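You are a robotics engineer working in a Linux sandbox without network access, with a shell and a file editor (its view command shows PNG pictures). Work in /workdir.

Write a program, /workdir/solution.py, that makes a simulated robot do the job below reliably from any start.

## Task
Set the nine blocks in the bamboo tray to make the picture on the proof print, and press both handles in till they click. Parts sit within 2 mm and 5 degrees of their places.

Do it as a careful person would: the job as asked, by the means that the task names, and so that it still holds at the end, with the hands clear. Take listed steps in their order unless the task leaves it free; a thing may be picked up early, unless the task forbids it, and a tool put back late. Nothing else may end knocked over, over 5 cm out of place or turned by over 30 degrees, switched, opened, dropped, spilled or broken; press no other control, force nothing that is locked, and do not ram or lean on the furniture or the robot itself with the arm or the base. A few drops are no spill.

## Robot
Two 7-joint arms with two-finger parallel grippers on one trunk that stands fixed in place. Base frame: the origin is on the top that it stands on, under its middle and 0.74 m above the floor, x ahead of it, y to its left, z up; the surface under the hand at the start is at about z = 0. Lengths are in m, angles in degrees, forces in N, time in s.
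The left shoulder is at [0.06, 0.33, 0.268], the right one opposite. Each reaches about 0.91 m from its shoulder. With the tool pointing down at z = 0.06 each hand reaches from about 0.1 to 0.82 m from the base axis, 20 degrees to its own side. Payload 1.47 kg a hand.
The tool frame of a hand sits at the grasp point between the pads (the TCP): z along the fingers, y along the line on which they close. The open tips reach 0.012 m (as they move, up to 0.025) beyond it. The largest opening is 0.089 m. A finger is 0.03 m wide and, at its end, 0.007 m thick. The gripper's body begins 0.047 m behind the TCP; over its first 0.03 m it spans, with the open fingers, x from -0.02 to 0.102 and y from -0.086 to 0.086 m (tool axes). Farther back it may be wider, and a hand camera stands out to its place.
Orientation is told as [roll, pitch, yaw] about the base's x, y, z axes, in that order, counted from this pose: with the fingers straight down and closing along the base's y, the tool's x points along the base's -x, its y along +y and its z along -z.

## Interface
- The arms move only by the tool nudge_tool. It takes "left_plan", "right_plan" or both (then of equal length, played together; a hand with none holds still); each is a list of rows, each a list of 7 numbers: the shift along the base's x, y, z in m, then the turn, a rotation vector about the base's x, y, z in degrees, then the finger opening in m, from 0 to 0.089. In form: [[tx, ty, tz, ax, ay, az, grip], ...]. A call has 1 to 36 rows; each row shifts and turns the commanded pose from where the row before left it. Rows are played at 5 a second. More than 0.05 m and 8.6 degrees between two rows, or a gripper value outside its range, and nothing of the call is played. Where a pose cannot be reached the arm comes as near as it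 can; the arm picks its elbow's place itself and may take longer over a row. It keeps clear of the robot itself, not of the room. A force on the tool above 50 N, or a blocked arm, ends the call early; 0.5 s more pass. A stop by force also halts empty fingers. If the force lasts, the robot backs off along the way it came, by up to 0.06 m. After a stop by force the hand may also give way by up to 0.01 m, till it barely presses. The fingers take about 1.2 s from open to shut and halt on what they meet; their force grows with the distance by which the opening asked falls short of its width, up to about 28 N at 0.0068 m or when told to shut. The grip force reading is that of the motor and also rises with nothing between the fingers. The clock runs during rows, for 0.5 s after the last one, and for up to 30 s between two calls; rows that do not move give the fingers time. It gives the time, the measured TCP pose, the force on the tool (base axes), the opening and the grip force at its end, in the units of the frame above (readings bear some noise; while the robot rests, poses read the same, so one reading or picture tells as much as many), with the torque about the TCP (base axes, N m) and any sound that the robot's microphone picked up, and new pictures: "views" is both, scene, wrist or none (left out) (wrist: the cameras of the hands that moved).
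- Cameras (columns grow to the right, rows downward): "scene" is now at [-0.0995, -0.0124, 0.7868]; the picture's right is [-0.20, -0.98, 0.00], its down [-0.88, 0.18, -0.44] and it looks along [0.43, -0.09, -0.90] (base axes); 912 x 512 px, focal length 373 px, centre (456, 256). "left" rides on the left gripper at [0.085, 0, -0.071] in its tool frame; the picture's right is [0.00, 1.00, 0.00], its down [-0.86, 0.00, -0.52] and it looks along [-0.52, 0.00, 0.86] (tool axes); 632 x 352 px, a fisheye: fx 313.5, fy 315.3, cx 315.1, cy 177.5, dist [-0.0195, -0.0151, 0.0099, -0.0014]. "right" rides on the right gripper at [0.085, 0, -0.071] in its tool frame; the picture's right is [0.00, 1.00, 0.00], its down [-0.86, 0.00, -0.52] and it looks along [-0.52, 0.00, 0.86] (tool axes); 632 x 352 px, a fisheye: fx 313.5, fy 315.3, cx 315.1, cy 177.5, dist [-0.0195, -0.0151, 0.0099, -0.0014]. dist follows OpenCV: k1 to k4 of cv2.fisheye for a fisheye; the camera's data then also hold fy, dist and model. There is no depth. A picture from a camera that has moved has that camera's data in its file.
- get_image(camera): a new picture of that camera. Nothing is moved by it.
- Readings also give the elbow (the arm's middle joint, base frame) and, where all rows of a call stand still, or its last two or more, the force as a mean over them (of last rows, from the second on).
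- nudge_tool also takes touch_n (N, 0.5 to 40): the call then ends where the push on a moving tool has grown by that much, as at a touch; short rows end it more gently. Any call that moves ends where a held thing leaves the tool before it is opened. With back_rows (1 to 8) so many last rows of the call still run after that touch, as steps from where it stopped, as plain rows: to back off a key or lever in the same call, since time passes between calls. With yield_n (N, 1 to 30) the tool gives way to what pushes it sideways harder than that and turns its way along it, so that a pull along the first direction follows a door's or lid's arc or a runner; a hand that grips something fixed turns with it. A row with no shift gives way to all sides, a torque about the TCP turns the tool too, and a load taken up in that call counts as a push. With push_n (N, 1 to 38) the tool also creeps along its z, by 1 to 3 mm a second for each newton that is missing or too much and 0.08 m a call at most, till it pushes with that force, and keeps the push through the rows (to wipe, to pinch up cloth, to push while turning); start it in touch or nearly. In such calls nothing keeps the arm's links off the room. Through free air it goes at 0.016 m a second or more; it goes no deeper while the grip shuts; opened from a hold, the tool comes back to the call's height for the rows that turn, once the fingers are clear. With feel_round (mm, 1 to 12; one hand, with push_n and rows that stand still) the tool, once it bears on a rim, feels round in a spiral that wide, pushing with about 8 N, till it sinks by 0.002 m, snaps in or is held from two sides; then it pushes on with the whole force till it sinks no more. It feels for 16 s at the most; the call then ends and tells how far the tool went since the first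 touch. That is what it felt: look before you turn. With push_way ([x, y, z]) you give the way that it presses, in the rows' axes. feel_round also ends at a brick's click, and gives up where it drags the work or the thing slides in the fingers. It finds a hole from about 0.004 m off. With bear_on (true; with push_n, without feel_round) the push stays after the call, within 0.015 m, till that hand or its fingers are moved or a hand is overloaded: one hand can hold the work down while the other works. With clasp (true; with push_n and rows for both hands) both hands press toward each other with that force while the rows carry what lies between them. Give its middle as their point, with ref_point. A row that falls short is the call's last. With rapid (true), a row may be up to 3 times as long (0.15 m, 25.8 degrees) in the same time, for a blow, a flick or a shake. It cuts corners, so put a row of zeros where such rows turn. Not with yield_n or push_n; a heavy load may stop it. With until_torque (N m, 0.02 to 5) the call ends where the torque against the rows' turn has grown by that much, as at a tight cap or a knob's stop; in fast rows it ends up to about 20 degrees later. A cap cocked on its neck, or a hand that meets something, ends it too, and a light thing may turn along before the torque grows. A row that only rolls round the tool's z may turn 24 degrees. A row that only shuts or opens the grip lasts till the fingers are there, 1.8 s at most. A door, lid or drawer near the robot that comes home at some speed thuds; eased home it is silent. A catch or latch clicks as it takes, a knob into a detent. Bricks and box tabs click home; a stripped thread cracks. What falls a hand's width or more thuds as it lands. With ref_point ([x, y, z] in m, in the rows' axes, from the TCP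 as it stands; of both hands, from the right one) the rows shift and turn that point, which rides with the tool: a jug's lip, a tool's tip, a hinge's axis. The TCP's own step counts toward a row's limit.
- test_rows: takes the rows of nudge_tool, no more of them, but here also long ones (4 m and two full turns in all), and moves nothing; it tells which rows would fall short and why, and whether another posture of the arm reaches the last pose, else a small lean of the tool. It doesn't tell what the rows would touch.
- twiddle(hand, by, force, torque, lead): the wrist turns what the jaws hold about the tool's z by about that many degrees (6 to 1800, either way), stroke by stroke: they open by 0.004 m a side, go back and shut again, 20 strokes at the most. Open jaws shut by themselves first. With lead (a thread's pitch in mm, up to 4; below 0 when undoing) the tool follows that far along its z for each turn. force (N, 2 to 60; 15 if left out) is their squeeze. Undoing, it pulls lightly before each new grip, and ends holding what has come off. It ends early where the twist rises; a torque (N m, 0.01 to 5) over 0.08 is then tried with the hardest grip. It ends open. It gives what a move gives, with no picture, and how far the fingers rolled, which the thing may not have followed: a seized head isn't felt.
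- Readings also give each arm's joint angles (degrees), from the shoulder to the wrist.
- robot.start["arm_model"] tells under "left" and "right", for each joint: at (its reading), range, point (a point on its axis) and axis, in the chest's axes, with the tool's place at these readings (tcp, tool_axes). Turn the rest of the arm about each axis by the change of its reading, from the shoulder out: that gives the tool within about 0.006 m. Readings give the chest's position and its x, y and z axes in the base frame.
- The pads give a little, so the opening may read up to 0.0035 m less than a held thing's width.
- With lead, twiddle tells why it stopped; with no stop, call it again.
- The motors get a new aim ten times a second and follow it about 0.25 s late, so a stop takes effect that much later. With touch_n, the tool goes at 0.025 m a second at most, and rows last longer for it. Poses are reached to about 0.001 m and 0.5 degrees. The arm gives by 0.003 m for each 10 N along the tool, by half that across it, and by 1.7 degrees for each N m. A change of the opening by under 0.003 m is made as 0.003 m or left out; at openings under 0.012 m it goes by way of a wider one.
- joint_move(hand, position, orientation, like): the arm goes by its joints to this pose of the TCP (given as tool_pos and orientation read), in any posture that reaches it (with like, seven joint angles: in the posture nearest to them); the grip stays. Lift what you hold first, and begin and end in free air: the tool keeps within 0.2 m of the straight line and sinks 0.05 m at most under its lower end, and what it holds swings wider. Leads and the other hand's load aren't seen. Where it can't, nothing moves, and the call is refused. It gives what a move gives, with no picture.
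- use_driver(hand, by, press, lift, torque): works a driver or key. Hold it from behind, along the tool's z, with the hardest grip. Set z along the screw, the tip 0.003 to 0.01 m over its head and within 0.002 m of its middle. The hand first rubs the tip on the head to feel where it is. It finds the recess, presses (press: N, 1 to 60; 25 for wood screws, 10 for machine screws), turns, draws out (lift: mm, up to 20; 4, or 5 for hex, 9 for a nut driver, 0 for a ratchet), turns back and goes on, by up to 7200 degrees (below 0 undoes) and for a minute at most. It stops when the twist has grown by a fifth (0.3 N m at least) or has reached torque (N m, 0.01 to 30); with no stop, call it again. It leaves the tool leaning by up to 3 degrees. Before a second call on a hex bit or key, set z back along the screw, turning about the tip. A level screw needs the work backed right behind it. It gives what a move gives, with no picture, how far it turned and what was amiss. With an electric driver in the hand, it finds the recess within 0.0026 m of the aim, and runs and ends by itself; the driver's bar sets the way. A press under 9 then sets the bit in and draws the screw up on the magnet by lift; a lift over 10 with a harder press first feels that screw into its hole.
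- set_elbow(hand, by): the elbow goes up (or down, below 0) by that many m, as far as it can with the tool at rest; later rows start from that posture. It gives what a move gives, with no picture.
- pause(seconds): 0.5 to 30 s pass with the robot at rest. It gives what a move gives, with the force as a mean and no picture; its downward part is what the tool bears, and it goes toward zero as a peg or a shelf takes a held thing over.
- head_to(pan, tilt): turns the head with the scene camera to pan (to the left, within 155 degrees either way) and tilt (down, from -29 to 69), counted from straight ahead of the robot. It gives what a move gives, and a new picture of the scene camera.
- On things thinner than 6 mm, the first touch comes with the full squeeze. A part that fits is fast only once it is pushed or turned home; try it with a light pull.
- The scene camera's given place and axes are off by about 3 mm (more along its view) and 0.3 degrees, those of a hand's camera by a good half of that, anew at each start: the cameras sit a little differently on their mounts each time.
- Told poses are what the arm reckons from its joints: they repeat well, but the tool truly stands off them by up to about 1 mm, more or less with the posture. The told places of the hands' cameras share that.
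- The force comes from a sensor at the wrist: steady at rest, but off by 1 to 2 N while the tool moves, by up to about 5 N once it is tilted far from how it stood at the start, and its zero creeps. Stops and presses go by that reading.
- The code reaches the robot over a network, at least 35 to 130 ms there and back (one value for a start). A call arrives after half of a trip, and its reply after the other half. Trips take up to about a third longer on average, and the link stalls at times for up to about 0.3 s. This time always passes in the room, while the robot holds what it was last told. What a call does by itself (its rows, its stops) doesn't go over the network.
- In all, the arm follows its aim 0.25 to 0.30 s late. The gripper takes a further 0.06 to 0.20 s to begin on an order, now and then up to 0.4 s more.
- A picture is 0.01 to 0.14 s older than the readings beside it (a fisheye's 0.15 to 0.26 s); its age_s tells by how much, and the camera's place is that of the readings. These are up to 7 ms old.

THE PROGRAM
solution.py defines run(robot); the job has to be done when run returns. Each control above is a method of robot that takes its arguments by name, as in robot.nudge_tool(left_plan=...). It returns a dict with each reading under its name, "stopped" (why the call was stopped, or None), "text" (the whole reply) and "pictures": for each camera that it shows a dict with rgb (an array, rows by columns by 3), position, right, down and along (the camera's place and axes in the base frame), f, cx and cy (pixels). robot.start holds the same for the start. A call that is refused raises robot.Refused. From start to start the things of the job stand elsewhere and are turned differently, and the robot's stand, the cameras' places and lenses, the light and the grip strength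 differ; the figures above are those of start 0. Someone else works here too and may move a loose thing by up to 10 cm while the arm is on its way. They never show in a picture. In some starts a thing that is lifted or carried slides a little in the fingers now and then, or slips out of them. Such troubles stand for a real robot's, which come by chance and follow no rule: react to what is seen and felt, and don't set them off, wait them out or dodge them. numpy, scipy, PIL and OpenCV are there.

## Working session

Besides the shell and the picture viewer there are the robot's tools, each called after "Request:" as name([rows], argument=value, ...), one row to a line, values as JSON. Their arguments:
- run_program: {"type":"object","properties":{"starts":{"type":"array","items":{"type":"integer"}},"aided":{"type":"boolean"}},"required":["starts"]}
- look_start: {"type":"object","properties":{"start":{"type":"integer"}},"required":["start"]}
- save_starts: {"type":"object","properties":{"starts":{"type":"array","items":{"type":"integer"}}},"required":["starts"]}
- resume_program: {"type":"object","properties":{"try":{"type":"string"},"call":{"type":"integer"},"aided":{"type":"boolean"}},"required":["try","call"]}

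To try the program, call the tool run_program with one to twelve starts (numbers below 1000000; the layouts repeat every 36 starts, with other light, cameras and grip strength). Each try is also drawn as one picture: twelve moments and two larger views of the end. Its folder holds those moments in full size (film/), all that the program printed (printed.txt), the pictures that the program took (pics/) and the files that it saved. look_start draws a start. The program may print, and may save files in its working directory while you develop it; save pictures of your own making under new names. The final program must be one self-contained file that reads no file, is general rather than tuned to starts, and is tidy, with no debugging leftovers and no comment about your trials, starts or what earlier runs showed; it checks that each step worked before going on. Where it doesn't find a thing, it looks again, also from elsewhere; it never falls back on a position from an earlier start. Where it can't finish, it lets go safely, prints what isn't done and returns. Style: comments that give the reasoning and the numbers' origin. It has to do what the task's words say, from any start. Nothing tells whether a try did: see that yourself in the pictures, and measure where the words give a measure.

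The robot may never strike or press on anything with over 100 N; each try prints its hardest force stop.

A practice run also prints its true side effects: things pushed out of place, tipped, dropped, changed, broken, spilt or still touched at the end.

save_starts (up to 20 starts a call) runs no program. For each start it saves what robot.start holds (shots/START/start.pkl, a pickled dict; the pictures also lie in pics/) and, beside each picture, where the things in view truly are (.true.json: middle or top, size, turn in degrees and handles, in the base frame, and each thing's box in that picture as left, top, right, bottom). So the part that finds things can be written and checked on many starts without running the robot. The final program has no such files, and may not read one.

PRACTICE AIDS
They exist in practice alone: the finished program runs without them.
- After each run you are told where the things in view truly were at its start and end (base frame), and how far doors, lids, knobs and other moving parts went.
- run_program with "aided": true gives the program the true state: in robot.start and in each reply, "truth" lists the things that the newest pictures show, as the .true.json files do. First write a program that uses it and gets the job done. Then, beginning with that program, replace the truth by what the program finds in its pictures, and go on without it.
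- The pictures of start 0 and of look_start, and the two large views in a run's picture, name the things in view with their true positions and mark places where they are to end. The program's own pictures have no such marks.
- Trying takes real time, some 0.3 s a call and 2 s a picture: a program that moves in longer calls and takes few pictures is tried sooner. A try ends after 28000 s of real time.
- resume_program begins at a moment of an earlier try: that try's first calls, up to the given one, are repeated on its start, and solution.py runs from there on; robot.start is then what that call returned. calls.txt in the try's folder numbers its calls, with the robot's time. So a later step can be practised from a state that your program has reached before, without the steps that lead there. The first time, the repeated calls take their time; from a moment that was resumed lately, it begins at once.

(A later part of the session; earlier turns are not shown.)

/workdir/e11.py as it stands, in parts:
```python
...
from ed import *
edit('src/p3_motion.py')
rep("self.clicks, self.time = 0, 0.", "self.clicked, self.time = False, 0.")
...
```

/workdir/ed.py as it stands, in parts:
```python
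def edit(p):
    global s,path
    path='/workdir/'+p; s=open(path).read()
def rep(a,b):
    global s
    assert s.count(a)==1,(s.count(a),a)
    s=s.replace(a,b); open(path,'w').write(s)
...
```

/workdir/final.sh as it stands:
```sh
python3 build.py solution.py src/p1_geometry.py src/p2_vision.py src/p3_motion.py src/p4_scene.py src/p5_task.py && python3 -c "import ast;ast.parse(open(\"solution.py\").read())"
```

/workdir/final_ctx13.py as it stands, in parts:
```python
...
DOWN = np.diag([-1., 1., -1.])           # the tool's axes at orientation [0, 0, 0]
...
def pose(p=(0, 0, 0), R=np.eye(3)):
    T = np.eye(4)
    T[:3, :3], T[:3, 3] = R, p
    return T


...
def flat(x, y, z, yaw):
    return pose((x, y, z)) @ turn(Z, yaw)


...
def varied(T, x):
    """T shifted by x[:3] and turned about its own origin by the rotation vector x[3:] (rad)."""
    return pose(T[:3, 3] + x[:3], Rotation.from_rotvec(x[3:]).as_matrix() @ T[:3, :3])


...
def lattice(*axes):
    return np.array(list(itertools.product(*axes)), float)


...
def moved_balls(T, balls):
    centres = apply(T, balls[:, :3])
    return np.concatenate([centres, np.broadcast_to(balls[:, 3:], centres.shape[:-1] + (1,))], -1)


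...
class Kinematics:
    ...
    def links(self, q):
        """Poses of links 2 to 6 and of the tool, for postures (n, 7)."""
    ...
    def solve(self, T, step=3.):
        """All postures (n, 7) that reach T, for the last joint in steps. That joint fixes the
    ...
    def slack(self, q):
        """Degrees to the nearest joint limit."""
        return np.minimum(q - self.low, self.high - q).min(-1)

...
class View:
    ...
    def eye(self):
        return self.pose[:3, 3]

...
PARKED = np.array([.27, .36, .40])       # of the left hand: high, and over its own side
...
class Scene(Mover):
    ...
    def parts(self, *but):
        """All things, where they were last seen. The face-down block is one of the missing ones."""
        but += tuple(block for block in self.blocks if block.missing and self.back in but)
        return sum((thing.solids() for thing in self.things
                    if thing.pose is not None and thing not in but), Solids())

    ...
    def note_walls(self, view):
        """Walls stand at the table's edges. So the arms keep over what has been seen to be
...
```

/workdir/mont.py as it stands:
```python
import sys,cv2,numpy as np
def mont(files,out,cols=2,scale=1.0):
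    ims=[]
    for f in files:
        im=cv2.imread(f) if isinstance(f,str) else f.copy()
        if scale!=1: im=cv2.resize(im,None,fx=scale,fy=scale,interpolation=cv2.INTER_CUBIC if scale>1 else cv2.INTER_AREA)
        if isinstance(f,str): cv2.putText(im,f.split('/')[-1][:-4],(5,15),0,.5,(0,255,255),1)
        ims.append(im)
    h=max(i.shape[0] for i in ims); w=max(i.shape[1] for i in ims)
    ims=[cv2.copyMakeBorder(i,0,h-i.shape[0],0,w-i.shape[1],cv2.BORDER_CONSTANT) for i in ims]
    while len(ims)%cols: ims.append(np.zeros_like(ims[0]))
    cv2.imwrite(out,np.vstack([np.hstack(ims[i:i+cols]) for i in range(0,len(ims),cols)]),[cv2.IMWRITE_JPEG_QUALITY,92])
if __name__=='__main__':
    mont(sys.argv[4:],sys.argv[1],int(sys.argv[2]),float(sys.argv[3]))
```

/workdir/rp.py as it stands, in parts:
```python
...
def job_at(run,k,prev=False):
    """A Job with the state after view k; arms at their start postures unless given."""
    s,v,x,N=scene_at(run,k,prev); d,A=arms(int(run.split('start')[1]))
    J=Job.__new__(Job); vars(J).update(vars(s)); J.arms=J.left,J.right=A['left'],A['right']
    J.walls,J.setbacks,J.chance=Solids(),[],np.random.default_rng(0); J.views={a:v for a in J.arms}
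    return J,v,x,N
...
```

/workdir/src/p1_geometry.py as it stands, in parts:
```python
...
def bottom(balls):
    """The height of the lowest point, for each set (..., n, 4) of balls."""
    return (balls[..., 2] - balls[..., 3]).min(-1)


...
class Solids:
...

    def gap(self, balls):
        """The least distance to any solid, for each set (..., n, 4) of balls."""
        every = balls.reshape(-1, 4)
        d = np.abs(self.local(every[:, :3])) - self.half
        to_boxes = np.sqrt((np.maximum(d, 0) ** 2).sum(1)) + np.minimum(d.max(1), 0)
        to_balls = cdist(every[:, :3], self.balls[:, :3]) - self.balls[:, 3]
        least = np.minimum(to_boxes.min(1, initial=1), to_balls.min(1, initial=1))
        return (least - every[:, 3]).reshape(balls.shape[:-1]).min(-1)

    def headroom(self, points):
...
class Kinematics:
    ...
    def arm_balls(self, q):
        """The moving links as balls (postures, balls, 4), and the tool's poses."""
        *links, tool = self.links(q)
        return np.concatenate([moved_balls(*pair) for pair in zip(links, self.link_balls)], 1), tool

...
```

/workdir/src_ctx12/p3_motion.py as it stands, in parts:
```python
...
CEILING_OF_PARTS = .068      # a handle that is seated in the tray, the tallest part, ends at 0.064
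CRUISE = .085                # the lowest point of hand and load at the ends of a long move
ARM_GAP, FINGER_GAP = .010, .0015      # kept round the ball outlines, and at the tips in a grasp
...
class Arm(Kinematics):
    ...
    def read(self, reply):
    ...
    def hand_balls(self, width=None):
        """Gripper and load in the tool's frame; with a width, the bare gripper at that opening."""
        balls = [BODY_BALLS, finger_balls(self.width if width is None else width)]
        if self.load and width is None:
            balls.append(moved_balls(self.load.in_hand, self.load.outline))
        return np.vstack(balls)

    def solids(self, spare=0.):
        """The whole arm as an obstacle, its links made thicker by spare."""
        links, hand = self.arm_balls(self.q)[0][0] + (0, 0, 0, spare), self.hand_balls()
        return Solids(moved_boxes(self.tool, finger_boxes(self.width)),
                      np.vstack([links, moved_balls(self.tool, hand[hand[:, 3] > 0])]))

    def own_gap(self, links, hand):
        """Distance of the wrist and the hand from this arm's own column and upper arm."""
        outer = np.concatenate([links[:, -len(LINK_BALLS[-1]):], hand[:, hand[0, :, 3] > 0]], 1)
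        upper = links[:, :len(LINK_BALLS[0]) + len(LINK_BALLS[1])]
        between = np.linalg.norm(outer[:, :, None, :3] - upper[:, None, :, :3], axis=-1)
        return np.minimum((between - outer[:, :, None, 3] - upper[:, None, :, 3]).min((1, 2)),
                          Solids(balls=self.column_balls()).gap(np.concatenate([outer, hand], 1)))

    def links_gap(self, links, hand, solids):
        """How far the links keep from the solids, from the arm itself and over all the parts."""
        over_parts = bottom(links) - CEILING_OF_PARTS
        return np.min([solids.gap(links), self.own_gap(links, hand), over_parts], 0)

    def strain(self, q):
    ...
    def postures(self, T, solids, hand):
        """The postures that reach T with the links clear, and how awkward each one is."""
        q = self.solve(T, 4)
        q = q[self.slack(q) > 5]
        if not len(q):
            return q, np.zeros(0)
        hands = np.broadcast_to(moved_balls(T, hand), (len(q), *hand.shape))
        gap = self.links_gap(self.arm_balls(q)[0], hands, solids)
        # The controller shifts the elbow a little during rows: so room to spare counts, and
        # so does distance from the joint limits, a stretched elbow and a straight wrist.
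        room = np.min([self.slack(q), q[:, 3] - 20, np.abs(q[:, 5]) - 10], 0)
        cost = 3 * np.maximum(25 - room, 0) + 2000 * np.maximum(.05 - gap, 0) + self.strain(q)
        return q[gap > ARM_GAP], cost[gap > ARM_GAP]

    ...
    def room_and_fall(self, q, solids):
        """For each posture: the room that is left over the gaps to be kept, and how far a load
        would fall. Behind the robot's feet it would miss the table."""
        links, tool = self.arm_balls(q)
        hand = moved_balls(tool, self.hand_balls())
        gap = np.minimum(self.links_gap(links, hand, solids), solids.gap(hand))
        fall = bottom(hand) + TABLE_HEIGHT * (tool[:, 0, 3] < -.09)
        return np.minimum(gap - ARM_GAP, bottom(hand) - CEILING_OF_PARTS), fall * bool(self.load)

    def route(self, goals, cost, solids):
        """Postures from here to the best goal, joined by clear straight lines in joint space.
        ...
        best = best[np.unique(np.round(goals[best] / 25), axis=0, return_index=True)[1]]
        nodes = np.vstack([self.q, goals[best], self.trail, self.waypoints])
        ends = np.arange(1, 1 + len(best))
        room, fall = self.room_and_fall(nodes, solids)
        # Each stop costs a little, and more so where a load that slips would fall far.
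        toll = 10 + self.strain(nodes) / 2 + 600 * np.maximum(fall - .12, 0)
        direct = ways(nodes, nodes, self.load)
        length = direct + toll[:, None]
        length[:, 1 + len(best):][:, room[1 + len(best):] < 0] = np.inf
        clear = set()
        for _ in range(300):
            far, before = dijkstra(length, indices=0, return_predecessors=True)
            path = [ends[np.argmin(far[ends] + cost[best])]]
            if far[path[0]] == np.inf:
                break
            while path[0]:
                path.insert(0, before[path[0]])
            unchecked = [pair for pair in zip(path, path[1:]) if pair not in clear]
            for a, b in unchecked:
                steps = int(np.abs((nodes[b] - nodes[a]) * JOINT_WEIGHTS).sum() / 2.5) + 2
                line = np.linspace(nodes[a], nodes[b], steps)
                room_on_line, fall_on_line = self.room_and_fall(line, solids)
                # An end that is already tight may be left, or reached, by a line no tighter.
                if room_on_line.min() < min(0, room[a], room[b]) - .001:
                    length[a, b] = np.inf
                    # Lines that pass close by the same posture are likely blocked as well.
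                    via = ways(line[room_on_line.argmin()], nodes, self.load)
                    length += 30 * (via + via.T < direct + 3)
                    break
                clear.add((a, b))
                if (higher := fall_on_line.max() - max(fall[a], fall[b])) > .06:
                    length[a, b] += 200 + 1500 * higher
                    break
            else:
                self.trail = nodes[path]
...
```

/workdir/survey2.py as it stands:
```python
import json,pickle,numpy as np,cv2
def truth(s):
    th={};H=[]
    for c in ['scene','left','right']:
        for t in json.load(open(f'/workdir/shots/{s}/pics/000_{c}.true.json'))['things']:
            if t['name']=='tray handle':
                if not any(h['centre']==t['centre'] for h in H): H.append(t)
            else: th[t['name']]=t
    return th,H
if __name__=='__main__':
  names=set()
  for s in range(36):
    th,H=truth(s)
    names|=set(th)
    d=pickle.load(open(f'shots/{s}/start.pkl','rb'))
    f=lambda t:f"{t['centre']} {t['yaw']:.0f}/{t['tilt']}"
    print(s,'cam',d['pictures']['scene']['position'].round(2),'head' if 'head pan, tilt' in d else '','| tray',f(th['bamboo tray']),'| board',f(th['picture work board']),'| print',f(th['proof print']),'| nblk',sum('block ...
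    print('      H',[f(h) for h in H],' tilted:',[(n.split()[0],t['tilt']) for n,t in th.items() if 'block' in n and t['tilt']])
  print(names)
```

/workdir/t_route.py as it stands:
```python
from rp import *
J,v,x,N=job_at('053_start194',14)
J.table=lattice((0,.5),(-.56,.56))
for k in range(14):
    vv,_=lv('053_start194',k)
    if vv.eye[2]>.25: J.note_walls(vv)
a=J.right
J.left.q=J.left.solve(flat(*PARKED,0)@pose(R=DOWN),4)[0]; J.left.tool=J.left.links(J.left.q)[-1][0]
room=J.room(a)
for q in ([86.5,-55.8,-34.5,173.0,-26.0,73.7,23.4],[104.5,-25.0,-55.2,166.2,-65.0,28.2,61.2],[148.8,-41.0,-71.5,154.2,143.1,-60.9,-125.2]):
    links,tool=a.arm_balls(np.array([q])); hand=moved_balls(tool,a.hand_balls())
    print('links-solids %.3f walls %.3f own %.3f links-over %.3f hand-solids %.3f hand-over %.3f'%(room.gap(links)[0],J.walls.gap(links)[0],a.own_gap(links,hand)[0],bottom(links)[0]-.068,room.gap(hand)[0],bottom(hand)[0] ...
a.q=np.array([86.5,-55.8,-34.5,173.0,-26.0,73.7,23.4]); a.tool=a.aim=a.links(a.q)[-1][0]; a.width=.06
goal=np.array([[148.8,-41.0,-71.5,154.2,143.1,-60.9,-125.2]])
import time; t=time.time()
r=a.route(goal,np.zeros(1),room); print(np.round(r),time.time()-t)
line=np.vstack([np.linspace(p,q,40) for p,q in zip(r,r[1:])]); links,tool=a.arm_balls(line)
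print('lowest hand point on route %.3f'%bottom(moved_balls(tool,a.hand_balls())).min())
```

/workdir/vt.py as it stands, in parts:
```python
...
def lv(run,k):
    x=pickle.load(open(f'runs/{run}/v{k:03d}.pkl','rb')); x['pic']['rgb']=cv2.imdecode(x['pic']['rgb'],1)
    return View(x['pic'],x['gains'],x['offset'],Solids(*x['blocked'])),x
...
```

```bash
cd /workdir && sed -n 401,765p src/p2_vision.py
```

```text
        at, half = self.boxes[-1]
        points = apply(T @ at, lattice(*[np.linspace(-.9, .9, 31)] * 2, [1]) * half)
        points = points[view.sees(points, others + Solids(moved_boxes(T, self.cargo)))]
        if len(points) < 10 or shown < .1 or abs(T[2, 3] - self.height) > .008:
            return T, 0., shown
        coloured = np.mean(np.abs(chroma(view.sample(points[None]))[..., 1] - self.blue) < .2)
        return T, support * ramp(coloured, .2, .4), shown


def make_tray():
    """The pockets' walls are darker than the faces over and under them. Of the tray's outline
    only the top face's counts: the lower edges can't be told from their shadow."""
    walls = [marks(level_edge(middle - POCKET * inward + (up - 1) * POCKET_DEPTH / 2 * Z,
                              inward, POCKET, .007), inward, up * Z, BRIGHTER)
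             for middle in lattice(*[(-PITCH, 0, PITCH)] * 2, [0])
             for inward in SIDES for up in (-1, 1)]
    rim = [marks(level_edge(TRAY * outward, outward, TRAY @ np.abs(np.cross(outward, Z)), .007),
                 Z, outward) for outward in SIDES]
    return Plate('tray', [(pose(-TRAY[2] * Z), TRAY)],
                 np.vstack([*walls, *rim, hole_marks(HOLE_X)]), TRAY_TOP,
                 lookalikes=[pose(PITCH * way) for way in SIDES], blue=-.40)


def make_board():
    parts = [(-HOLDER[2] * Z, HOLDER), (np.array([-HOLDER_AT, 0, BOARD[2] - HOLDER_TOP]), BOARD)]
    edges = [box_marks(*part, .007) for part in parts]
    return Plate('board', [(pose(middle), half) for middle, half in parts],
                 np.vstack([hole_marks(HOLDER_HOLE_X), *edges]), HOLDER_TOP,
                 lookalikes=[turn(Z, angle) for angle in (90, 180, 270)], blue=.06)


class Print(Thing):
    """The proof print: nine tiles, with white lines 2 mm wide between them and a white margin."""

    def __init__(self):
        lines = [marks(level_edge(at * across, across, 1.5 * TILE, .008), Z, across, BRIGHTER)
                 for across in SIDES for at in (-TILE / 2 - .001, TILE / 2 - .001, 1.5 * TILE)]
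        # The box takes in the stand, which reaches 0.17 m behind the card's face.
        box = pose((0, CARD_ABOVE, -.085)), np.array([CARD, CARD, .085])
        super().__init__('print', [box], np.vstack(lines))

    def guesses(self, view, top):
        """It stands ahead of the robot and faces it: try those places for paint within a margin."""
        paint = blurred(vividness(view.rgb), 2) - .5
        inner = lattice(*[np.linspace(-1.35, 1.35, 6) * TILE] * 2, [0])
        margin = np.vstack([level_edge(1.62 * TILE * across, across, 1.5 * TILE, .04)
                            for across in SIDES])
        places = lattice(np.arange(.3, .85, .01), np.arange(-.6, .6, .01), [PRINT_HEIGHT])
        found = []
        for yaw in range(-130, -49, 8):
            R = turn(Z, yaw) @ turn(X, PRINT_SLOPE)
            score = sum(sign * view.sample(places[:, None] + apply(R, points), paint).mean(1)
                        for sign, points in ((1, inner), (-1, margin)))
            found.append((score.max(), shifted(R, places[score.argmax()])))
        return [T for _, T in sorted(found, key=lambda entry: -entry[0])[:3]]

    def check(self, T, view, others, supports, reach):
        T, support, shown = self.fit(T, [view], others, (.02, .02, .002, .5, .5, 8), 2 * reach)
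        return T, support * ramp(shown, .15, .3), shown


def face_points(count, half):
    """A grid on a square, in rows from its top; the outer 5 % are left out, as the print's
    lines cover them."""
    steps = ((np.arange(count) + .5) / count * 2 - 1) * .95 * half
    return np.dstack([*np.meshgrid(steps, -steps), np.zeros((count, count))])


def shifts(most, count):
    steps = np.linspace(-most, most, count)
    return np.array([pose(shift) for shift in lattice(steps, steps, [0])])


def signature(faces):
    """Unit vectors that say what faces (..., n, n, 3) look like. Half is their layout of hue,
    which glare leaves alone; half is their pattern, less smooth waves of white light."""
    n = faces.shape[-2]
    waves = unit(np.cos(np.pi * np.outer(range(n // 4), np.arange(n) + .5) / n))
    waves = np.float32(np.kron(waves, waves))
    colours = np.swapaxes(faces.reshape(*faces.shape[:-3], n * n, 3), -1, -2)
    hue = colours - colours.mean(-2, keepdims=True)
    pattern = colours - colours.mean(-1, keepdims=True)
    pattern = pattern - (pattern.mean(-2, keepdims=True) @ waves.T) @ waves
    halves = [unit(part.reshape(*faces.shape[:-3], -1)) for part in (hue, pattern)]
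    return np.concatenate(halves, -1) * .5 ** .5


def drawing_marks(tile):
    """Some 60 marks on the edges within a tile's drawing, as they lie on its block."""
    gy, gx = np.gradient(blurred(tile, 1.), axis=(0, 1))
    angle = np.arctan2(2 * (gx * gy).sum(-1), (gx ** 2 - gy ** 2).sum(-1)) / 2
    dx, dy = np.cos(angle), np.sin(angle)
    step = gx * dx[..., None] + gy * dy[..., None]
    strength = np.linalg.norm(step, axis=-1)
    x, y = np.meshgrid(*[np.arange(len(tile))] * 2)
    behind, ahead = (cv2.remap(strength, *np.float32([x + s * dx, y + s * dy]), cv2.INTER_LINEAR)
                     for s in (-1, 1))
    crest = (strength > np.maximum(behind, ahead)) & (strength > .06 * tile.mean())
    crest[:3] = crest[-3:] = crest[:, :3] = crest[:, -3:] = False
    found = marks(face_points(len(tile), FACE)[crest] + BLOCK[2] * Z, Z,
                  np.dstack([dx, -dy, 0 * dx])[crest], unit(step[crest]))
    return found[::len(found) // 60 + 1]


BLOCK_MARKS = box_marks(0 * Z, BLOCK - .0004, .003)      # its edges are slightly rounded
BLOCK_SPREAD = .01, .01, .006, 10, 10                    # it may lie on an edge of something
STEEP = 40                                               # tipped by more, it leans or stands


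class Block(Thing):
    """One block, known by its tile of the print."""
    COARSE, FINE = 10, 24    # pixels across its face, for the search and for the check
    width, depth = 2 * BLOCK[0], POCKET_DEPTH
    release = .052           # 3 mm a side, and the 7 mm of a finger, fit the 14 mm between blocks

    def __init__(self, row, column, tile):
        tile = np.float32(tile)
        super().__init__(f'block in row {row + 1}, column {column + 1}', [(pose(), BLOCK)],
                         np.vstack([BLOCK_MARKS, drawing_marks(tile)]))
        self.seats = [pose(((column - 1) * PITCH, (1 - row) * PITCH, BLOCK[2] - POCKET_DEPTH))]
        self.looks = {}
        for n in (self.COARSE, self.FINE):
            small = cv2.resize(blurred(tile, .35 * len(tile) / n), (n, n))
            # A block that is turned left by quarter turns shows its tile turned that way.
            self.looks[n] = signature(np.array([np.rot90(small, k) for k in range(4)]))

    @staticmethod
    def faces(view, poses, n):
        """What the view shows where the faces of blocks at these poses would be."""
        points = apply(poses, face_points(n, FACE).reshape(-1, 3) + BLOCK[2] * Z)
        image = blurred(view.rgb, .3 * 2 * BLOCK[0] / n / view.pixel(poses[0, :3, 3]))
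        return signature(view.sample(points, image).reshape(-1, n, n, 3))

    def likeness(self, view, poses):
        """For each pose: how like this block the view is there, turned by 0 to 3 quarters."""
        return self.faces(view, poses, self.FINE) @ self.looks[self.FINE].T

    def shows_at(self, T, view):
        """Is it there, to 1.5 mm, and the right way round?"""
        likeness = self.likeness(view, T @ shifts(.0015, 3)).max(0)
        return likeness.argmax() == 0 and likeness[0] > .75

    def check(self, T, view, others, supports, reach):
        """A round drawing looks much the same turned and shifted. So every quarter turn that
        comes near the best is fitted, each from its own best shift."""
        trials = T @ shifts(.0045, 7)
        rough, fits = self.likeness(view, trials), []
        for quarter in np.flatnonzero(rough.max(0) >= max(rough.max() - .12, min(rough.max(), .7))):
            T = trials[rough[:, quarter].argmax()] @ turn(Z, 90 * quarter)
            T, support, shown = self.fit(T, [view], others, (*BLOCK_SPREAD, 10), reach)
            likeness = self.likeness(view, T[None])[0]
            upright = likeness.argmax() == 0 and tilt(T[:3, 2]) < STEEP
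            fits.append((T, min(support + .3, ramp(likeness[0], .45, 1)) * upright, shown))
        T, quality, shown = best_fit(fits)
        return self.settled(T, view, supports), quality * ramp(shown, .4, .7), shown

    def fit_held(self, T, views, others, tool):
        """It may have slid farther than edges are looked for, so its face is matched first."""
        in_hand = inv(tool) @ T
        slides = lattice(np.linspace(-.0075, .0075, 11), [0], np.linspace(-.003, .009, 7),
                         [0], (-.2, -.1, 0, .1, .2), [0])
        trials = np.array([tool @ varied(in_hand, slide) for slide in slides])
        fit, matched = super().fit_held, trials[self.likeness(views[0], trials)[:, 0].argmax()]
        return best_fit(fit(start, views, others, tool) for start in (T, matched))


class Back(Thing):
    """Any block that has fallen on its face, and so is a plain square, or that stands on its edge.
    Its frame has +z on the side that is up."""
    width, release, seats = Block.width, Block.release, []
    sure, kept = .82, .77    # higher, as it has no drawing to be known by

    def __init__(self):
        super().__init__('block that does not lie face up', [(pose(), BLOCK)], BLOCK_MARKS)

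    @staticmethod
    def plainness(T, view, points):
        """1 if that face is painted or white, unlike an empty pocket, and has no step of
        colour in it, as every tile has; glare is smooth."""
        face = view.sample(apply(T, points), blurred(view.rgb, .001 / view.pixel(T[:3, 3])))
        step = max(np.abs(np.diff(face, 2, axis)).max() for axis in (0, 1))
        painted = np.maximum(vividness(face), ramp(chroma(face)[..., 1], -.2, -.1)).mean()
        return ramp(step / (face.max(-1).mean() + 20), .2, .1) * ramp(painted, .5, .9)

    def guesses(self, view, patches):
        middle = face_points(14, .012) + BLOCK[2] * Z
        return [T @ turn(Z, yaw) for T in patches if self.plainness(T, view, middle) > .5
                for yaw in range(0, 90, 15)]

    def steep_outlines(self, view, place):
        """The three steep poses round a place that have most steps of colour along their edges."""
        offsets, found = shifts(.012, 9)[:, :3, 3], []
        for yaw, slope in lattice(range(0, 360, 15), (45, 60, 75, 90)):
            T = flat(*view.at_height(place, BLOCK[0] + BOARD[2]), yaw) @ turn(X, slope)
            points, side, _ = self.sightlines(T, view, self.marks[self.showing(T, view.eye)][::2])
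            a, b = (view.sample(offsets[:, None] + points + way * side) for way in (-.002, .002))
            score = ramp(np.linalg.norm(a - b, axis=-1) / (a.mean(-1) + 60), .03, .2).mean(1)
            found.append((score.max(), shifted(T, offsets[score.argmax()])))
        return [T for _, T in sorted(found, key=lambda entry: -entry[0])[:3]]

    def steep_guesses(self, view, places, others, supports):
        """Bits of other things make such outlines too, and any light strip looks like a block
        seen from its edge. But a block shows whole, with a face, with a plain back or upper edge,
        and it doesn't reach into anything."""
        upper = lattice(np.linspace(-.019, .019, 14), [BLOCK[1]], (-.002, 0, .002))
        faces = upper.reshape(14, 3, 3), face_points(14, .02) + BLOCK[2] * Z
        for place in places[view.sees(places) & (view.pixel(places) < FAR)]:
            for T in self.steep_outlines(view, place):
                T, _, shown = self.fit_outline(T, view, others, .005)
                T = self.settled(T, view, supports, .03)
                if (shown > .85 and abs(unit(view.eye - T[:3, 3]) @ T[:3, 2]) > .3
                        and max(self.plainness(T, view, face) for face in faces) > .5
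                        and others.gap(moved_balls(T, self.outline)) > -.005):
                    yield T

    def fit_outline(self, T, view, others, reach):
        for share in (1.5, 1):
            T, support, shown = self.fit(T, [view], others, (*BLOCK_SPREAD, 15), share * reach)
        return T, support, shown

    def check(self, T, view, others, supports, reach):
        """A middling fit is tried again from round about, narrowly, as a side's strong upper edge
        draws the faint lower one. A steep block may show its picture, so it need not be plain."""
        steep, fits = tilt(T[:3, 2]) > STEEP, [self.fit_outline(T, view, others, reach)]
        if .5 < fits[0][1] < self.sure:
            fits += [self.fit_outline(T @ pose(.0015 * way), view, others, .001) for way in SIDES]
        T, support, shown = best_fit(fits)
        if not steep:
            support *= self.plainness(T, view, face_points(14, .02) + BLOCK[2] * Z)
            support *= view.blur(T[:3, 3]) < FAR
        quality = support * ramp(shown, .4, .7) * (steep == (tilt(T[:3, 2]) > STEEP))
        return self.settled(T, view, supports), quality, shown

    def fit_held(self, T, views, others, tool):
        """The other hand's camera sees it, and the two arms' errors add up to some 4 mm."""
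        fit = super().fit_held
        return best_fit(fit(T @ shift, views, others, tool) for shift in shifts(.004, 3))


def painted_patches(view, top, block, supports):
    """Level poses of blocks, at the patches of their size that are painted or white."""
    paint = np.maximum(vividness(top.rgb), ramp(top.relative_light(), 1.2, 1.4))
    radius = np.linalg.norm(stencil_points(.044, 0), axis=-1)
    stencil = contrast_stencil(radius < BLOCK[0], (radius > .034) & (radius < .044))
    return [block.settled(at @ pose(-BLOCK[2] * Z), view, supports, .03)
            for score, at in top.peaks(paint, lambda yaw: stencil, [0], 14, .035) if score > .15]


def block_guesses(view, patches, blocks):
    """Poses at which each of the blocks may be: the patches are matched with its tile at all
    turns, level and tipped as much as with one side on the board's edge."""
    tips = [pose()] + [turn(axis, 16) for axis in SIDES]
    trials = np.array([[pose(BLOCK[2] * Z) @ shift @ tip @ turn(Z, yaw) @ pose(-BLOCK[2] * Z)
                        for shift in shifts(.009, 7) for yaw in range(0, 90, 10)] for tip in tips])
    found = {block: [] for block in blocks}
    for at in patches:
        faces = Block.faces(view, at @ trials.reshape(-1, 4, 4), Block.COARSE)
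        for block in blocks:
            likeness = (faces @ block.looks[Block.COARSE].T).reshape(len(tips), -1)
            for tip, best in enumerate(likeness.argmax(1)):
                T = at @ trials[tip, best // 4] @ turn(Z, 90 * (best % 4))
                if likeness[tip, best] > .65:
                    found[block].append((likeness[tip, best], T))
    return {block: [T for _, T in sorted(found[block], key=lambda entry: -entry[0])[:5]]
            for block in blocks}


class Handle(Thing):
    """A dark brown bar on two posts; its light pegs hardly stand out from wood."""
    rounding, heart = .0015, BAR_AT
    sure, kept = .5, .36     # lower, as its quality is a product of two shares
    width, depth, release = 2 * BAR[0], PEG_LENGTH, .028

    def __init__(self, number):
        brown = [(BAR_AT, BAR)] + [(np.array([0, y, POST_Z]), POST) for y in (-HOLE_Y, HOLE_Y)]
        pegs = [((0, y, HANDLE_FOOT + PEG_LENGTH / 2), np.array([PEG_R, PEG_R, PEG_LENGTH / 2]))
                for y in (-HOLE_Y, HOLE_Y)]
        edges = [box_marks(middle, half - self.rounding, .003, BRIGHTER) for middle, half in brown]
        super().__init__(f'handle {number}', [(pose(at), half) for at, half in brown + pegs],
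                         np.vstack(edges))
        self.seats = [flat(x, 0, POST[2] - POST_Z, yaw)
                      for x in (-HOLE_X, HOLE_X) for yaw in (0, 180)]

    def showing(self, T, eye):
        """Only its outline shows: edges with the face beyond turned away, and no part behind."""
        eye = apply(inv(T), eye)
        points, facing, across, _, beyond = self.marks.transpose(1, 0, 2)
        ray = unit(points - eye)
        side = unit(facing * np.abs((across * ray).sum(1, keepdims=True))
                    + across * np.abs((facing * ray).sum(1, keepdims=True)))
        past = points + (self.rounding + .0015) * side
        return (((facing * ray).sum(1) < 0) & ((beyond * ray).sum(1) > 0)
                & ~Solids(self.boxes[:3]).hide(eye, eye + 2 * (past - eye)))

    def guesses(self, view, top):
        """Brown bars, each taken as a handle's at all the ways in which it can lie or stand."""
        def stencil(yaw):
            x, y, _ = np.abs(stencil_points(.070, yaw)).transpose(2, 0, 1)
            between_posts = (np.abs(x - .021) < .005) & (y < .028)
            past_ends = (x < .01) & (np.abs(y - .065) < .004)
            return contrast_stencil((x < BAR[0]) & (y < BAR[1]), between_posts | past_ends)

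        brown, found = brownness(blurred(top.rgb, .7)), []
        for score, at in top.peaks(brown, stencil, range(0, 180, 6), 4, .025):
            for roll in (90, -90, 0, 180) * (score > .25):
                T = pose(R=at[:3, :3]) @ turn(Y, roll) @ pose(-BAR_AT)
                height = BOARD[2] - apply(T, self.outline[:, :3])[:, 2].min()
                found.append(shifted(T, view.at_height(at[:3, 3], height)))
        return found

    def overlap(self, T, view, others):
        """How well the brown in the picture fills this outline and stays within it (0 to 1)."""
        ray = unit(T[:3, 3] - view.eye)
        across = unit(np.cross(ray, T[:3, 1]))
        grid = lattice(np.arange(-.04, .04, .002), np.arange(-.07, .07, .002))
        points = T[:3, 3] + grid @ [across, np.cross(across, ray)]
        points = points[view.sees(points, others)]
        inside, near, within = (
            Solids(self.solids(grown, T).boxes[:3]).hide(view.eye, 2 * points - view.eye)
            for grown in (-.001, .003, .02))
        if not inside.any():
            return 0.
        brown = ramp(view.handles_alone.sample(points[None])[0, :, 0], 200, 130)
        return brown[inside].sum() / (inside.sum() + brown[within & ~near].sum())

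    def rested(self, T, view, supports):
        """Its outline tells little of how it is tipped. But it either stands straight, or lies
        with its weight as low as what is under it allows."""
        along = unit(T[:3, 1] * [1, 1, 0])
        bar = pose(apply(T, BAR_AT), np.c_[np.cross(along, Z), along, Z])
        roll = 90 * round(np.degrees(np.arctan2(T[:3, 2] @ bar[:3, 0], T[2, 2])) / 90)
        tips = lattice(range(-14, 15, 2), range(-30, 31, 3) if abs(roll) == 90 else [0])
        turns = Rotation.from_euler('XY', tips + (0, roll), degrees=True).as_matrix()
        poses = bar @ stacked(0, turns) @ pose(-BAR_AT)
        sinks = supports.headroom(apply(poses, self.outline[:, :3]))
        weight_at = apply(poses, [.6 * BAR_AT])[:, 0, 2] - sinks
        return self.settled(poses[weight_at.argmin()], view, supports, .03)

    def support_at(self, T, views, others):
        return self.fit(T, views, others, (.0003, .0003, .0003, .3, .3, .3), .0015)[1]

    def fit_held(self, T, views, others, tool):
        """It may have swung about the finger tips, so its brown is looked for at several angles."""
        fit, tips = super().fit_held, tool @ pose(.018 * Z)
        brown = [view.handles_alone for view in views]
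        starts = [T] + [fit(tips @ turn(Y, swing) @ inv(tips) @ T, brown, others, tool, .008)[0]
                        for swing in (0, 6, -6, 12, -12)]
        return max((fit(start, views, others, tool, .002) for start in starts),
                   key=lambda found: found[1] * self.overlap(found[0], views[0], others))

    def check(self, T, view, others, supports, reach):
        T = self.settled(T, view, supports, .03)
        for share, tipped in ((2, 10), (1, 1)):
            spread = .01, .01, .001, tipped, tipped, 15
            T, _, _ = self.fit(T, [view.handles_alone], others, spread, share * reach)
            T = self.rested(T, view, supports)
        T, support, shown = self.fit(T, [view], others, (.003, .003, .0005, .5, .5, 5), .0015)
        # Seen from an end, one that stands looks just like one on its back, which is far rarer.
        likely = .8 if tilt(T[:3, 2]) > 150 else 1
        # Close up, its edges fade into its own shadow; but then its brown tells all the better.
        overlap = self.overlap(T, view, others)
        support = max(support, .6 * ramp(overlap, .75, .95))
        return T, likely * overlap * support * ramp(shown, .4, .7), shown
```

```bash
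cd /workdir && export OMP_NUM_THREADS=1 && cp -r src src_ctx13 2>/dev/null; python3 t_route.py; cat vt.py rp.py | head -80; cat t_190.py
```

```text
links-solids -0.075 walls -0.075 own 0.056 links-over 0.150 hand-solids 0.093 hand-over 0.025
links-solids 0.046 walls 0.046 own 0.124 links-over 0.120 hand-solids 0.047 hand-over -0.021
links-solids 0.074 walls 0.074 own 0.057 links-over 0.150 hand-solids 0.094 hand-over 0.026
[[  86.  -56.  -34.  173.  -26.   74.   23.]
 [ 149.  -41.  -72.  154.  143.  -61. -125.]] 0.021424055099487305
lowest hand point on route 0.062
import pickle,time,glob,numpy as np,cv2,sys
np.set_printoptions(precision=3,suppress=True,linewidth=200)
for p in('p1_geometry','p2_vision','p3_motion'): exec(compile(open(f'/workdir/src/{p}.py').read(),p,'exec'))
from survey2 import truth
from mont import mont
_spread=Arm.spread_postures; Arm.spread_postures=lambda s,*a:np.zeros((0,7))
def arms(s):
    d=pickle.load(open(f'shots/{s%36}/start.pkl','rb')); return d,{k:Arm(k,d) for k in('left','right')}
def mkview(pic,last,A,side,gains=(1,1,1),err=(0,0,0)):
    for a in A.values(): a.read(last)
    o=A['left' if side=='right' else 'right']; a=A[side]
    own=Solids(moved_boxes(a.tool,[(T,h+.002) for T,h in finger_boxes(a.width)]),moved_balls(a.tool,finger_balls(a.width)[finger_balls(a.width)[:,3]>0]))
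    return View(pic,gains,err,own+o.solids()+MAST+Solids(balls=np.vstack([x.column_balls() for x in A.values()]+[a.arm_balls(a.q)[0][0][:13]])))
def draw(view,items,scale=2,others=Solids()):
    im=cv2.resize(np.uint8(np.clip(view.rgb[...,::-1],0,255)),None,fx=scale,fy=scale,interpolation=cv2.INTER_CUBIC)
    for th,T in items:
        ch,_=th.visible(T,view,others); P,_,_=th.sightlines(T,view,ch)
        for u in (view.project(P)+.5)*scale-.5: cv2.circle(im,(int(u[0]*16),int(u[1]*16)),12,(0,255,0),-1,cv2.LINE_AA,4)
    return im
def best(th,guesses,view,others=Solids(),sup=None,reach=.005):
    r=[th.check(T,view,others,sup,reach) for T in guesses]
    return max(r,key=lambda x:x[1]) if r else (None,0,0)
def true_print(th):
    p=th['proof print']; return flat(*p['centre'][:2],0,p['yaw'])@pose((.003,-.0965+.0695,.124))@turn(X,60)
def dd(A,B): return np.round(difference(A,B)*[1e3,1e3,1e3,57.3,57.3,57.3],1)
def tiles_from(view,T,n=48):
    return [Block(r,c,view.sample(apply(T,face_points(n,TILE/2)+[(c-1)*TILE,(1-r)*TILE,0]))) for r in range(3) for c in range(3)]
COL='blue white yellow green red orange teal purple pink'.split()
def loadrun(run):
    s=int(run.split('start')[1]); d,A=arms(s); V=[]
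    for f in sorted(glob.glob(run+'/v*.pkl')):
        x=pickle.load(open(f,'rb')); V.append((f.split('/')[-1][:-4],mkview(x['pic'],x['last'],A,x['side'],white_balance(d['pictures'][x['side']]['rgb']))))
    return s,V

def true_sup(th):
    t=th['picture work board']; B=flat(*t['centre'][:2],HOLDER_TOP,t['yaw'])@pose((.29,0,0)); t=th['bamboo tray']; G=flat(*t['centre'][:2],TRAY_TOP,t['yaw'])
    return Solids([(pose((0,0,-.5)),np.array([2,2,.5])),(B@pose((-.29,0,BOARD[2]-HOLDER_TOP)),BOARD-[.003,.003,0]),(B@pose((0,0,-.005)),HOLDER-[.003,.026,0]),(G@pose((0,0,-.012)),TRAY-[.003,.003,0])])
def load1(s,n):
    d,A=arms(s); x=pickle.load(open(f'runs/009_start{s}/{n}.pkl','rb')); return mkview(x['pic'],x['last'],A,x['side'],white_balance(d['pictures'][x['side']]['rgb']))
def lv(run,k):
    x=pickle.load(open(f'runs/{run}/v{k:03d}.pkl','rb')); x['pic']['rgb']=cv2.imdecode(x['pic']['rgb'],1)
    return View(x['pic'],x['gains'],x['offset'],Solids(*x['blocked'])),x
def mkthing(n):
    return {'print':Print,'tray':make_tray,'board':make_board}[n]() if n in('print','tray','board') else Back() if n=='back' else Handle(1) if 'handle' in n else Block(*divmod(COL.index(n),3),np.ones((48,48,3)))
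def showv(run,k,scale=1,names=None):
    v,x=lv(run,k); it=[(mkthing(n),t[0]) for n,t in x['things'].items() if t[0] is not None and not t[1] and (names is None or n in names)]
    im=draw(v,it,scale); cv2.putText(im,f'{run} {k}',(60,14),0,.45,(0,255,255),1); return im
from vt import *
exec(compile(open('/workdir/src/p4_scene.py').read(),'p4','exec'))
def scene_at(run,k,prev=True):
    """A Scene with the state before view k (poses from view k-1, seats and loads from k)."""
    v,x=lv(run,k); p=pickle.load(open(f'/workdir/runs/{run}/v{max(k-1,0):03d}.pkl','rb')) if prev else x
    s=Scene.__new__(Scene); s.print,s.tray,s.board=Print(),make_tray(),make_board(); s.handles=[Handle(1),Handle(2)]; s.back=Back()
    s.tiles=get_tiles(run)
    names=dict(zip(['print','tray','board']+COL+['handle 1','handle 2','back'],s.things))
    for n,t in names.items():
        if n in x['things']:
            t.pose,t.missing,t.in_hand,t.seat=x['things'][n]
            if t.in_hand is None and t.seat is None and n in p['things'] and p['things'][n][0] is not None and p['things'][n][2] is None: t.pose,t.missing=p['things'][n][:2]
    s.tray.fill([t for t in s.things if t.seat is not None])
    return s,v,x,names
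_T={}
def get_tiles(run):
    if run not in _T:
        for k in range(2,12):
            v,x=lv(run,k+1)
            if 'pink' in x['things']: break
        v,x=lv(run,k); _T[run]=(v,x['things']['print'][0])
    return {(i//3,i%3):b for i,b in enumerate(tiles_from(*_T[run]))}
def tr(x,name):
    return [t for t in x['truth'] or [] if t['name']==name]
exec(compile(open('/workdir/src/p5_task.py').read(),'p5','exec'))
def job_at(run,k,prev=False):
    """A Job with the state after view k; arms at their start postures unless given."""
    s,v,x,N=scene_at(run,k,prev); d,A=arms(int(run.split('start')[1]))
    J=Job.__new__(Job); vars(J).update(vars(s)); J.arms=J.left,J.right=A['left'],A['right']
    J.walls,J.setbacks,J.chance=Solids(),[],np.random.default_rng(0); J.views={a:v for a in J.arms}
    return J,v,x,N
def ps(T): return '(%.4f %.4f %.4f y%.1f t%.1f)' % (*T[:3, 3], np.degrees(np.arctan2(T[1, 0], T[0, 0])), tilt(T[:3, 2]))
from replay import *
run,dev='052_start190','053_start190'; c=calib(dev)
J,v,x,N=job_at(dev,11); J.edges_too=False
Y=N['yellow']; print('dev pose',ps(Y.pose))
v=view_of(pic(run,8),c,.089); T,q,_=J.print.check(J.print.pose,v,Solids(),None,.004); print('print',q)
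Y=J.tiles[0,2]=tiles_from(v,T)[2]
for f in pics(run):
    n=int(os.path.basename(f).split('_')[0])
    if n>600: break
    v=view_of(f,c,.089 if n<49 else .06)
    was=Y.pose; J.study(v)
    if Y.seen_in is v or was is not None and v.frames(was[None,:3,3]).all() and v.pixel(was[:3,3])<FAR:
        T,q,sh=J.check(Y,Y.pose,v,.004)
        print(v.name,'seen' if Y.seen_in is v else '----','MISSING' if Y.missing else '',ps(Y.pose),'q %.2f'%q,'blur %.4f px %.4f'%(Y.blur,v.pixel(Y.pose[:3,3])))
```

```bash
cd /workdir && export OMP_NUM_THREADS=1 && python3 - <<'EOF'
import sys; sys.path.insert(0,'.')
from ed import *
edit('src/p1_geometry.py')
rep('''    def gap(self, balls):
        """The least distance to any solid, for each set (..., n, 4) of balls."""
        every = balls.reshape(-1, 4)
''','''    def gaps(self, balls):
        """The least distance to each box, and to any ball, for each set (..., n, 4) of balls."""
        every = balls.reshape(-1, 4)
''')
rep('''        least = np.minimum(to_boxes.min(1, initial=1), to_balls.min(1, initial=1))
        return (least - every[:, 3]).reshape(balls.shape[:-1]).min(-1)
''','''        each = np.c_[to_boxes, to_balls.min(1, initial=1)] - every[:, 3:]
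        return each.reshape(*balls.shape[:-1], each.shape[1]).min(-2)

    def gap(self, balls):
        return self.gaps(balls).min(-1)
''')
edit('src/p3_motion.py')
rep('''    def links_gap(self, links, hand, solids):
        """How far the links keep from the solids, from the arm itself and over all the parts."""
        over_parts = bottom(links) - CEILING_OF_PARTS
        return np.min([solids.gap(links), self.own_gap(links, hand), over_parts], 0)
''','''    def link_gaps(self, links, hand, solids):
        """How far the links keep from the solids, from the arm itself and over all the parts."""
        over_parts = bottom(links) - CEILING_OF_PARTS
        return np.c_[solids.gaps(links), self.own_gap(links, hand), over_parts]
''')
rep("gap = self.links_gap(self.arm_balls(q)[0], hands, solids)\n","gap = self.link_gaps(self.arm_balls(q)[0], hands, solids).min(1)\n")
rep('''        """For each posture: the room that is left over the gaps to be kept, and how far a load
        would fall. Behind the robot's feet it would miss the table."""''','''        """For each posture: the room that is left over each of the gaps to be kept, and how far
        a load would fall. Behind the robot's feet it would miss the table."""''')
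rep("gap = np.minimum(self.links_gap(links, hand, solids), solids.gap(hand))","gaps = np.c_[self.link_gaps(links, hand, solids), solids.gaps(hand)]")
rep("return np.minimum(gap - ARM_GAP, bottom(hand) - CEILING_OF_PARTS), fall * bool(self.load)","return np.c_[gaps - ARM_GAP, bottom(hand) - CEILING_OF_PARTS], fall * bool(self.load)")
rep("room[1 + len(best):] < 0] = np.inf","room[1 + len(best):].min(1) < 0] = np.inf")
rep('''                # An end that is already tight may be left, or reached, by a line no tighter.
                if room_on_line.min() < min(0, room[a], room[b]) - .001:
''','''                # A gap that is tight at an end may be as tight on the way, but no other gap may.
                spare = (room_on_line - room[[a, b]].min(0, initial=0)).min(1)
                if spare.min() < -.001:
''')
rep("line[room_on_line.argmin()]","line[spare.argmin()]")
EOF
grep -n "links_gap\|room_and_fall" *.py src/*.py | grep -v "^solution\|^final_" | head; 
sed -i 's/^from rp import \*/from rp import *\nimport vt\nArm.spread_postures=vt._spread/' t_route.py; python3 t_route.py
```

```text
t_y4.py:11:            print(P[:3,3],len(q),'room %.3f own %.3f over %.3f'%(room.gap(L).max(),arm.own_gap(L,H).max(),(bottom(L)-CEILING_OF_PARTS).max()), 'all %.3f'%arm.links_gap(L,H,room).max())
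src/p3_motion.py:132:    def room_and_fall(self, q, solids):
src/p3_motion.py:148:        room, fall = self.room_and_fall(nodes, solids)
src/p3_motion.py:166:                room_on_line, fall_on_line = self.room_and_fall(line, solids)
links-solids -0.075 walls -0.075 own 0.056 links-over 0.150 hand-solids 0.093 hand-over 0.025
links-solids 0.046 walls 0.046 own 0.124 links-over 0.120 hand-solids 0.047 hand-over -0.021
links-solids 0.074 walls 0.074 own 0.057 links-over 0.150 hand-solids 0.094 hand-over 0.026
[[  86.  -56.  -34.  173.  -26.   74.   23.]
 [ 130.  -51.  -54.  146.  154.  -62.   -6.]
 [ 149.  -41.  -72.  154.  143.  -61. -125.]] 0.13887429237365723
lowest hand point on route 0.084
```

```bash
cd /workdir && export OMP_NUM_THREADS=1 && cat > t_route2.py <<'EOF'
from rp import *
import vt,time,re
Arm.spread_postures=vt._spread
old={}
src=open('src_ctx13/p3_motion.py').read()
g=dict(globals()); exec(src,g); OldArm=g['Arm']
J,v,x,N=job_at('053_start194',14)
J.table=lattice((0,.5),(-.56,.56))
for k in range(14):
    vv,_=lv('053_start194',k)
    if vv.eye[2]>.25: J.note_walls(vv)
a=J.right
J.left.q=J.left.solve(flat(*PARKED,0)@pose(R=DOWN),4)[0]; J.left.tool=J.left.links(J.left.q)[-1][0]
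room=J.room(a); a.width=.06
o=OldArm.__new__(OldArm); vars(o).update(vars(a))
rng=np.random.default_rng(1)
def rand_pose():
    return varied(flat(rng.uniform(.02,.55),rng.uniform(-.55,.2),rng.uniform(.11,.2),rng.uniform(0,360))@pose(R=DOWN),np.r_[0,0,0,rng.normal(0,.2,3)])
stat=collections.Counter(); worst=[]
n=0
while n<150:
    T=rand_pose(); q=a.solve(T,8)
    if not len(q): continue
    r,_=a.room_and_fall(q,room)
    m=r.min(1); ok=(m<-.002)&(r[:,-1]>0)&(np.delete(r,[1,2,3],1).min(1)>-.02)&(m>-.085)&(a.slack(q)>3)
    if not ok.any(): continue
    i=rng.choice(np.flatnonzero(ok)); G=rand_pose()
    if a.lowest if False else bottom(moved_balls(G,a.hand_balls()))<CRUISE or room.gap(moved_balls(G,a.hand_balls()))<.02: continue
    gq,gc=a.postures(G,room,a.hand_balls())
    if not len(gq): continue
    n+=1; res=[]
    for arm in (o,a):
        arm.q=q[i]; arm.trail=q[i][None]; t=time.time()
        try:
            rt=arm.route(gq,gc,room); line=np.vstack([np.linspace(p,s,30) for p,s in zip(rt,rt[1:])])
            rr,_=a.room_and_fall(line,room); res.append((True,rr[:,-1].min(),time.time()-t))
        except Exception as e: res.append((False,0,time.time()-t))
    stat[(res[0][0],res[1][0])]+=1; worst.append([res[0][1],res[1][1],res[0][2],res[1][2]])
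    if not res[1][0]: print('fail',res,np.round(r[i],3),np.round(q[i]))
print(stat); w=np.array(worst); print(w.min(0),w.max(0),w.mean(0),(w[:,:2]<-.002).sum(0))
EOF
python3 t_route2.py
```

```text
fail [(False, 0, 11.430968761444092), (False, 0, 11.500633239746094)] [ 0.208  0.096  0.307  0.474  0.155  0.248  0.204  0.201  0.284  0.284  0.018  0.249  0.14   0.097  0.592  0.537  0.461  0.049  0.347  0.215  0.218  0.276  0.28  -0.005  0.039] [-159.  -75.  -77.  123.  -80.  111.   90.]
fail [(False, 0, 11.111590147018433), (False, 0, 11.588343143463135)] [ 0.208  0.067  0.512  0.7    0.22   0.467  0.389  0.385  0.479  0.479  0.104 -0.01   0.14   0.115  0.254  0.564  0.759  0.139  0.442  0.498  0.495  0.587  0.588  0.112  0.057] [-153.   40. -141.  162. -155.  -67.   74.]
fail [(True, np.float64(0.029292888534882516), 10.429347515106201), (False, 0, 11.191686153411865)] [ 0.19   0.025  0.267  0.855  0.227  0.298  0.551  0.548  0.641  0.643  0.209 -0.019  0.122  0.124  0.061  0.564  0.939  0.306  0.474  0.702  0.699  0.793  0.795  0.296  0.066] [ -20.   97. -148.  173.   34.  133.   34.]
fail [(False, 0, 10.119320631027222), (False, 0, 10.404356718063354)] [ 0.208 -0.033  0.332  0.845  0.223  0.402  0.523  0.519  0.617  0.617  0.196  0.033  0.14   0.102 -0.012  0.522  1.05   0.387  0.461  0.732  0.729  0.825  0.826  0.396  0.044] [  -1.   56. -133.  167. -129.  -73.  -38.]
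Counter({(True, True): 146, (False, False): 3, (True, False): 1})
[-0.036  0.     0.076  0.084] [ 0.097  0.097 11.431 11.588] [0.036 0.038 0.511 0.545] [6 0]
```

```bash
cd /workdir && ls runs | tail -60 | tr '\n' ' '; echo; ls runs/052_start194; head -c 1500 runs/052_start194/calls.txt; echo; grep -c . runs/052_start194/calls.txt; grep -il refus runs/05*/calls.txt | head
```

```text
045_start151 046_start10 046_start17 046_start25 046_start3 047_start10 047_start14 047_start21 047_start25 047_start30 047_start5 048_start14 048_start30 049_start160 049_start161 049_start162 049_start163 049_start164 049_start165 049_start166 049_start167 049_start168 049_start169 049_start170 049_start171 050_start161 051_start172 051_start173 051_start174 051_start175 051_start176 051_start177 051_start178 051_start179 051_start180 051_start181 051_start183 051_start184 052_start185 052_start186 052_start187 052_start188 052_start189 052_start190 052_start191 052_start192 052_start193 052_start194 052_start195 052_start218 053_start190 053_start194 053_start195 054_start194 055_start194 056_start194 057_start194 058_start194 059_start194 060_start194 
calls.txt
film
film.png
pics
printed.txt
solution.py
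1 10.2 s nudge_tool
2 11.2 s nudge_tool
3 12.8 s joint_move
4 14.4 s joint_move
5 15.9 s joint_move
6 17.0 s pause
7 17.2 s get_image
8 21.8 s joint_move
9 23.3 s joint_move
10 24.5 s pause
11 24.6 s get_image
12 35.1 s nudge_tool
13 36.3 s pause
14 36.4 s get_image
15 42.3 s joint_move
16 43.7 s joint_move
17 44.8 s pause
18 44.9 s get_image
19 51.0 s joint_move
20 52.1 s pause
21 52.2 s get_image
22 58.5 s joint_move
23 60.6 s joint_move
24 62.0 s joint_move
25 63.2 s pause
26 63.3 s get_image
27 70.0 s joint_move
28 71.2 s pause
29 71.3 s get_image
30 76.0 s joint_move
31 77.2 s pause
32 77.3 s get_image
33 82.8 s joint_move
34 84.5 s joint_move
35 86.0 s nudge_tool
36 87.1 s pause
37 87.2 s get_image
38 89.3 s nudge_tool
39 90.5 s pause
40 90.6 s get_image
41 91.8 s nudge_tool
42 94.1 s nudge_tool
43 95.5 s nudge_tool
44 96.8 s nudge_tool
45 98.9 s nudge_tool
46 101.5 s joint_move
47 103.1 s joint_move
48 105.3 s joint_move
49 106.4 s pause
50 106.5 s get_image
51 110.2 s nudge_tool
52 111.3 s nudge_tool
53 112.1 s nudge_tool
54 113.0 s nudge_tool
55 114.7 s nudge_tool
56 115.8 s pause
57 116.0 s get_image
58 117.2 s nudge_tool
59 118.1 s nudge_tool
60 119.0 s nudge_tool
61 119.8 s nudge_tool
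62 121.6 s nudge_tool
63 122.7 s pause
64 122.9 s get_image
65 124.2 s nudge_tool
66 125.0 s nudge_tool
67 126.0 s nudge_tool
68 126.9 s nudge_tool
69 128.6 s nudge_tool
70 129.7 s pause
71 129.8 s get_image
72 131.1 s nudge_tool
73 132.0 s nudge_tool
74 132.8 s nudge_tool
75 133.7 s
689
```

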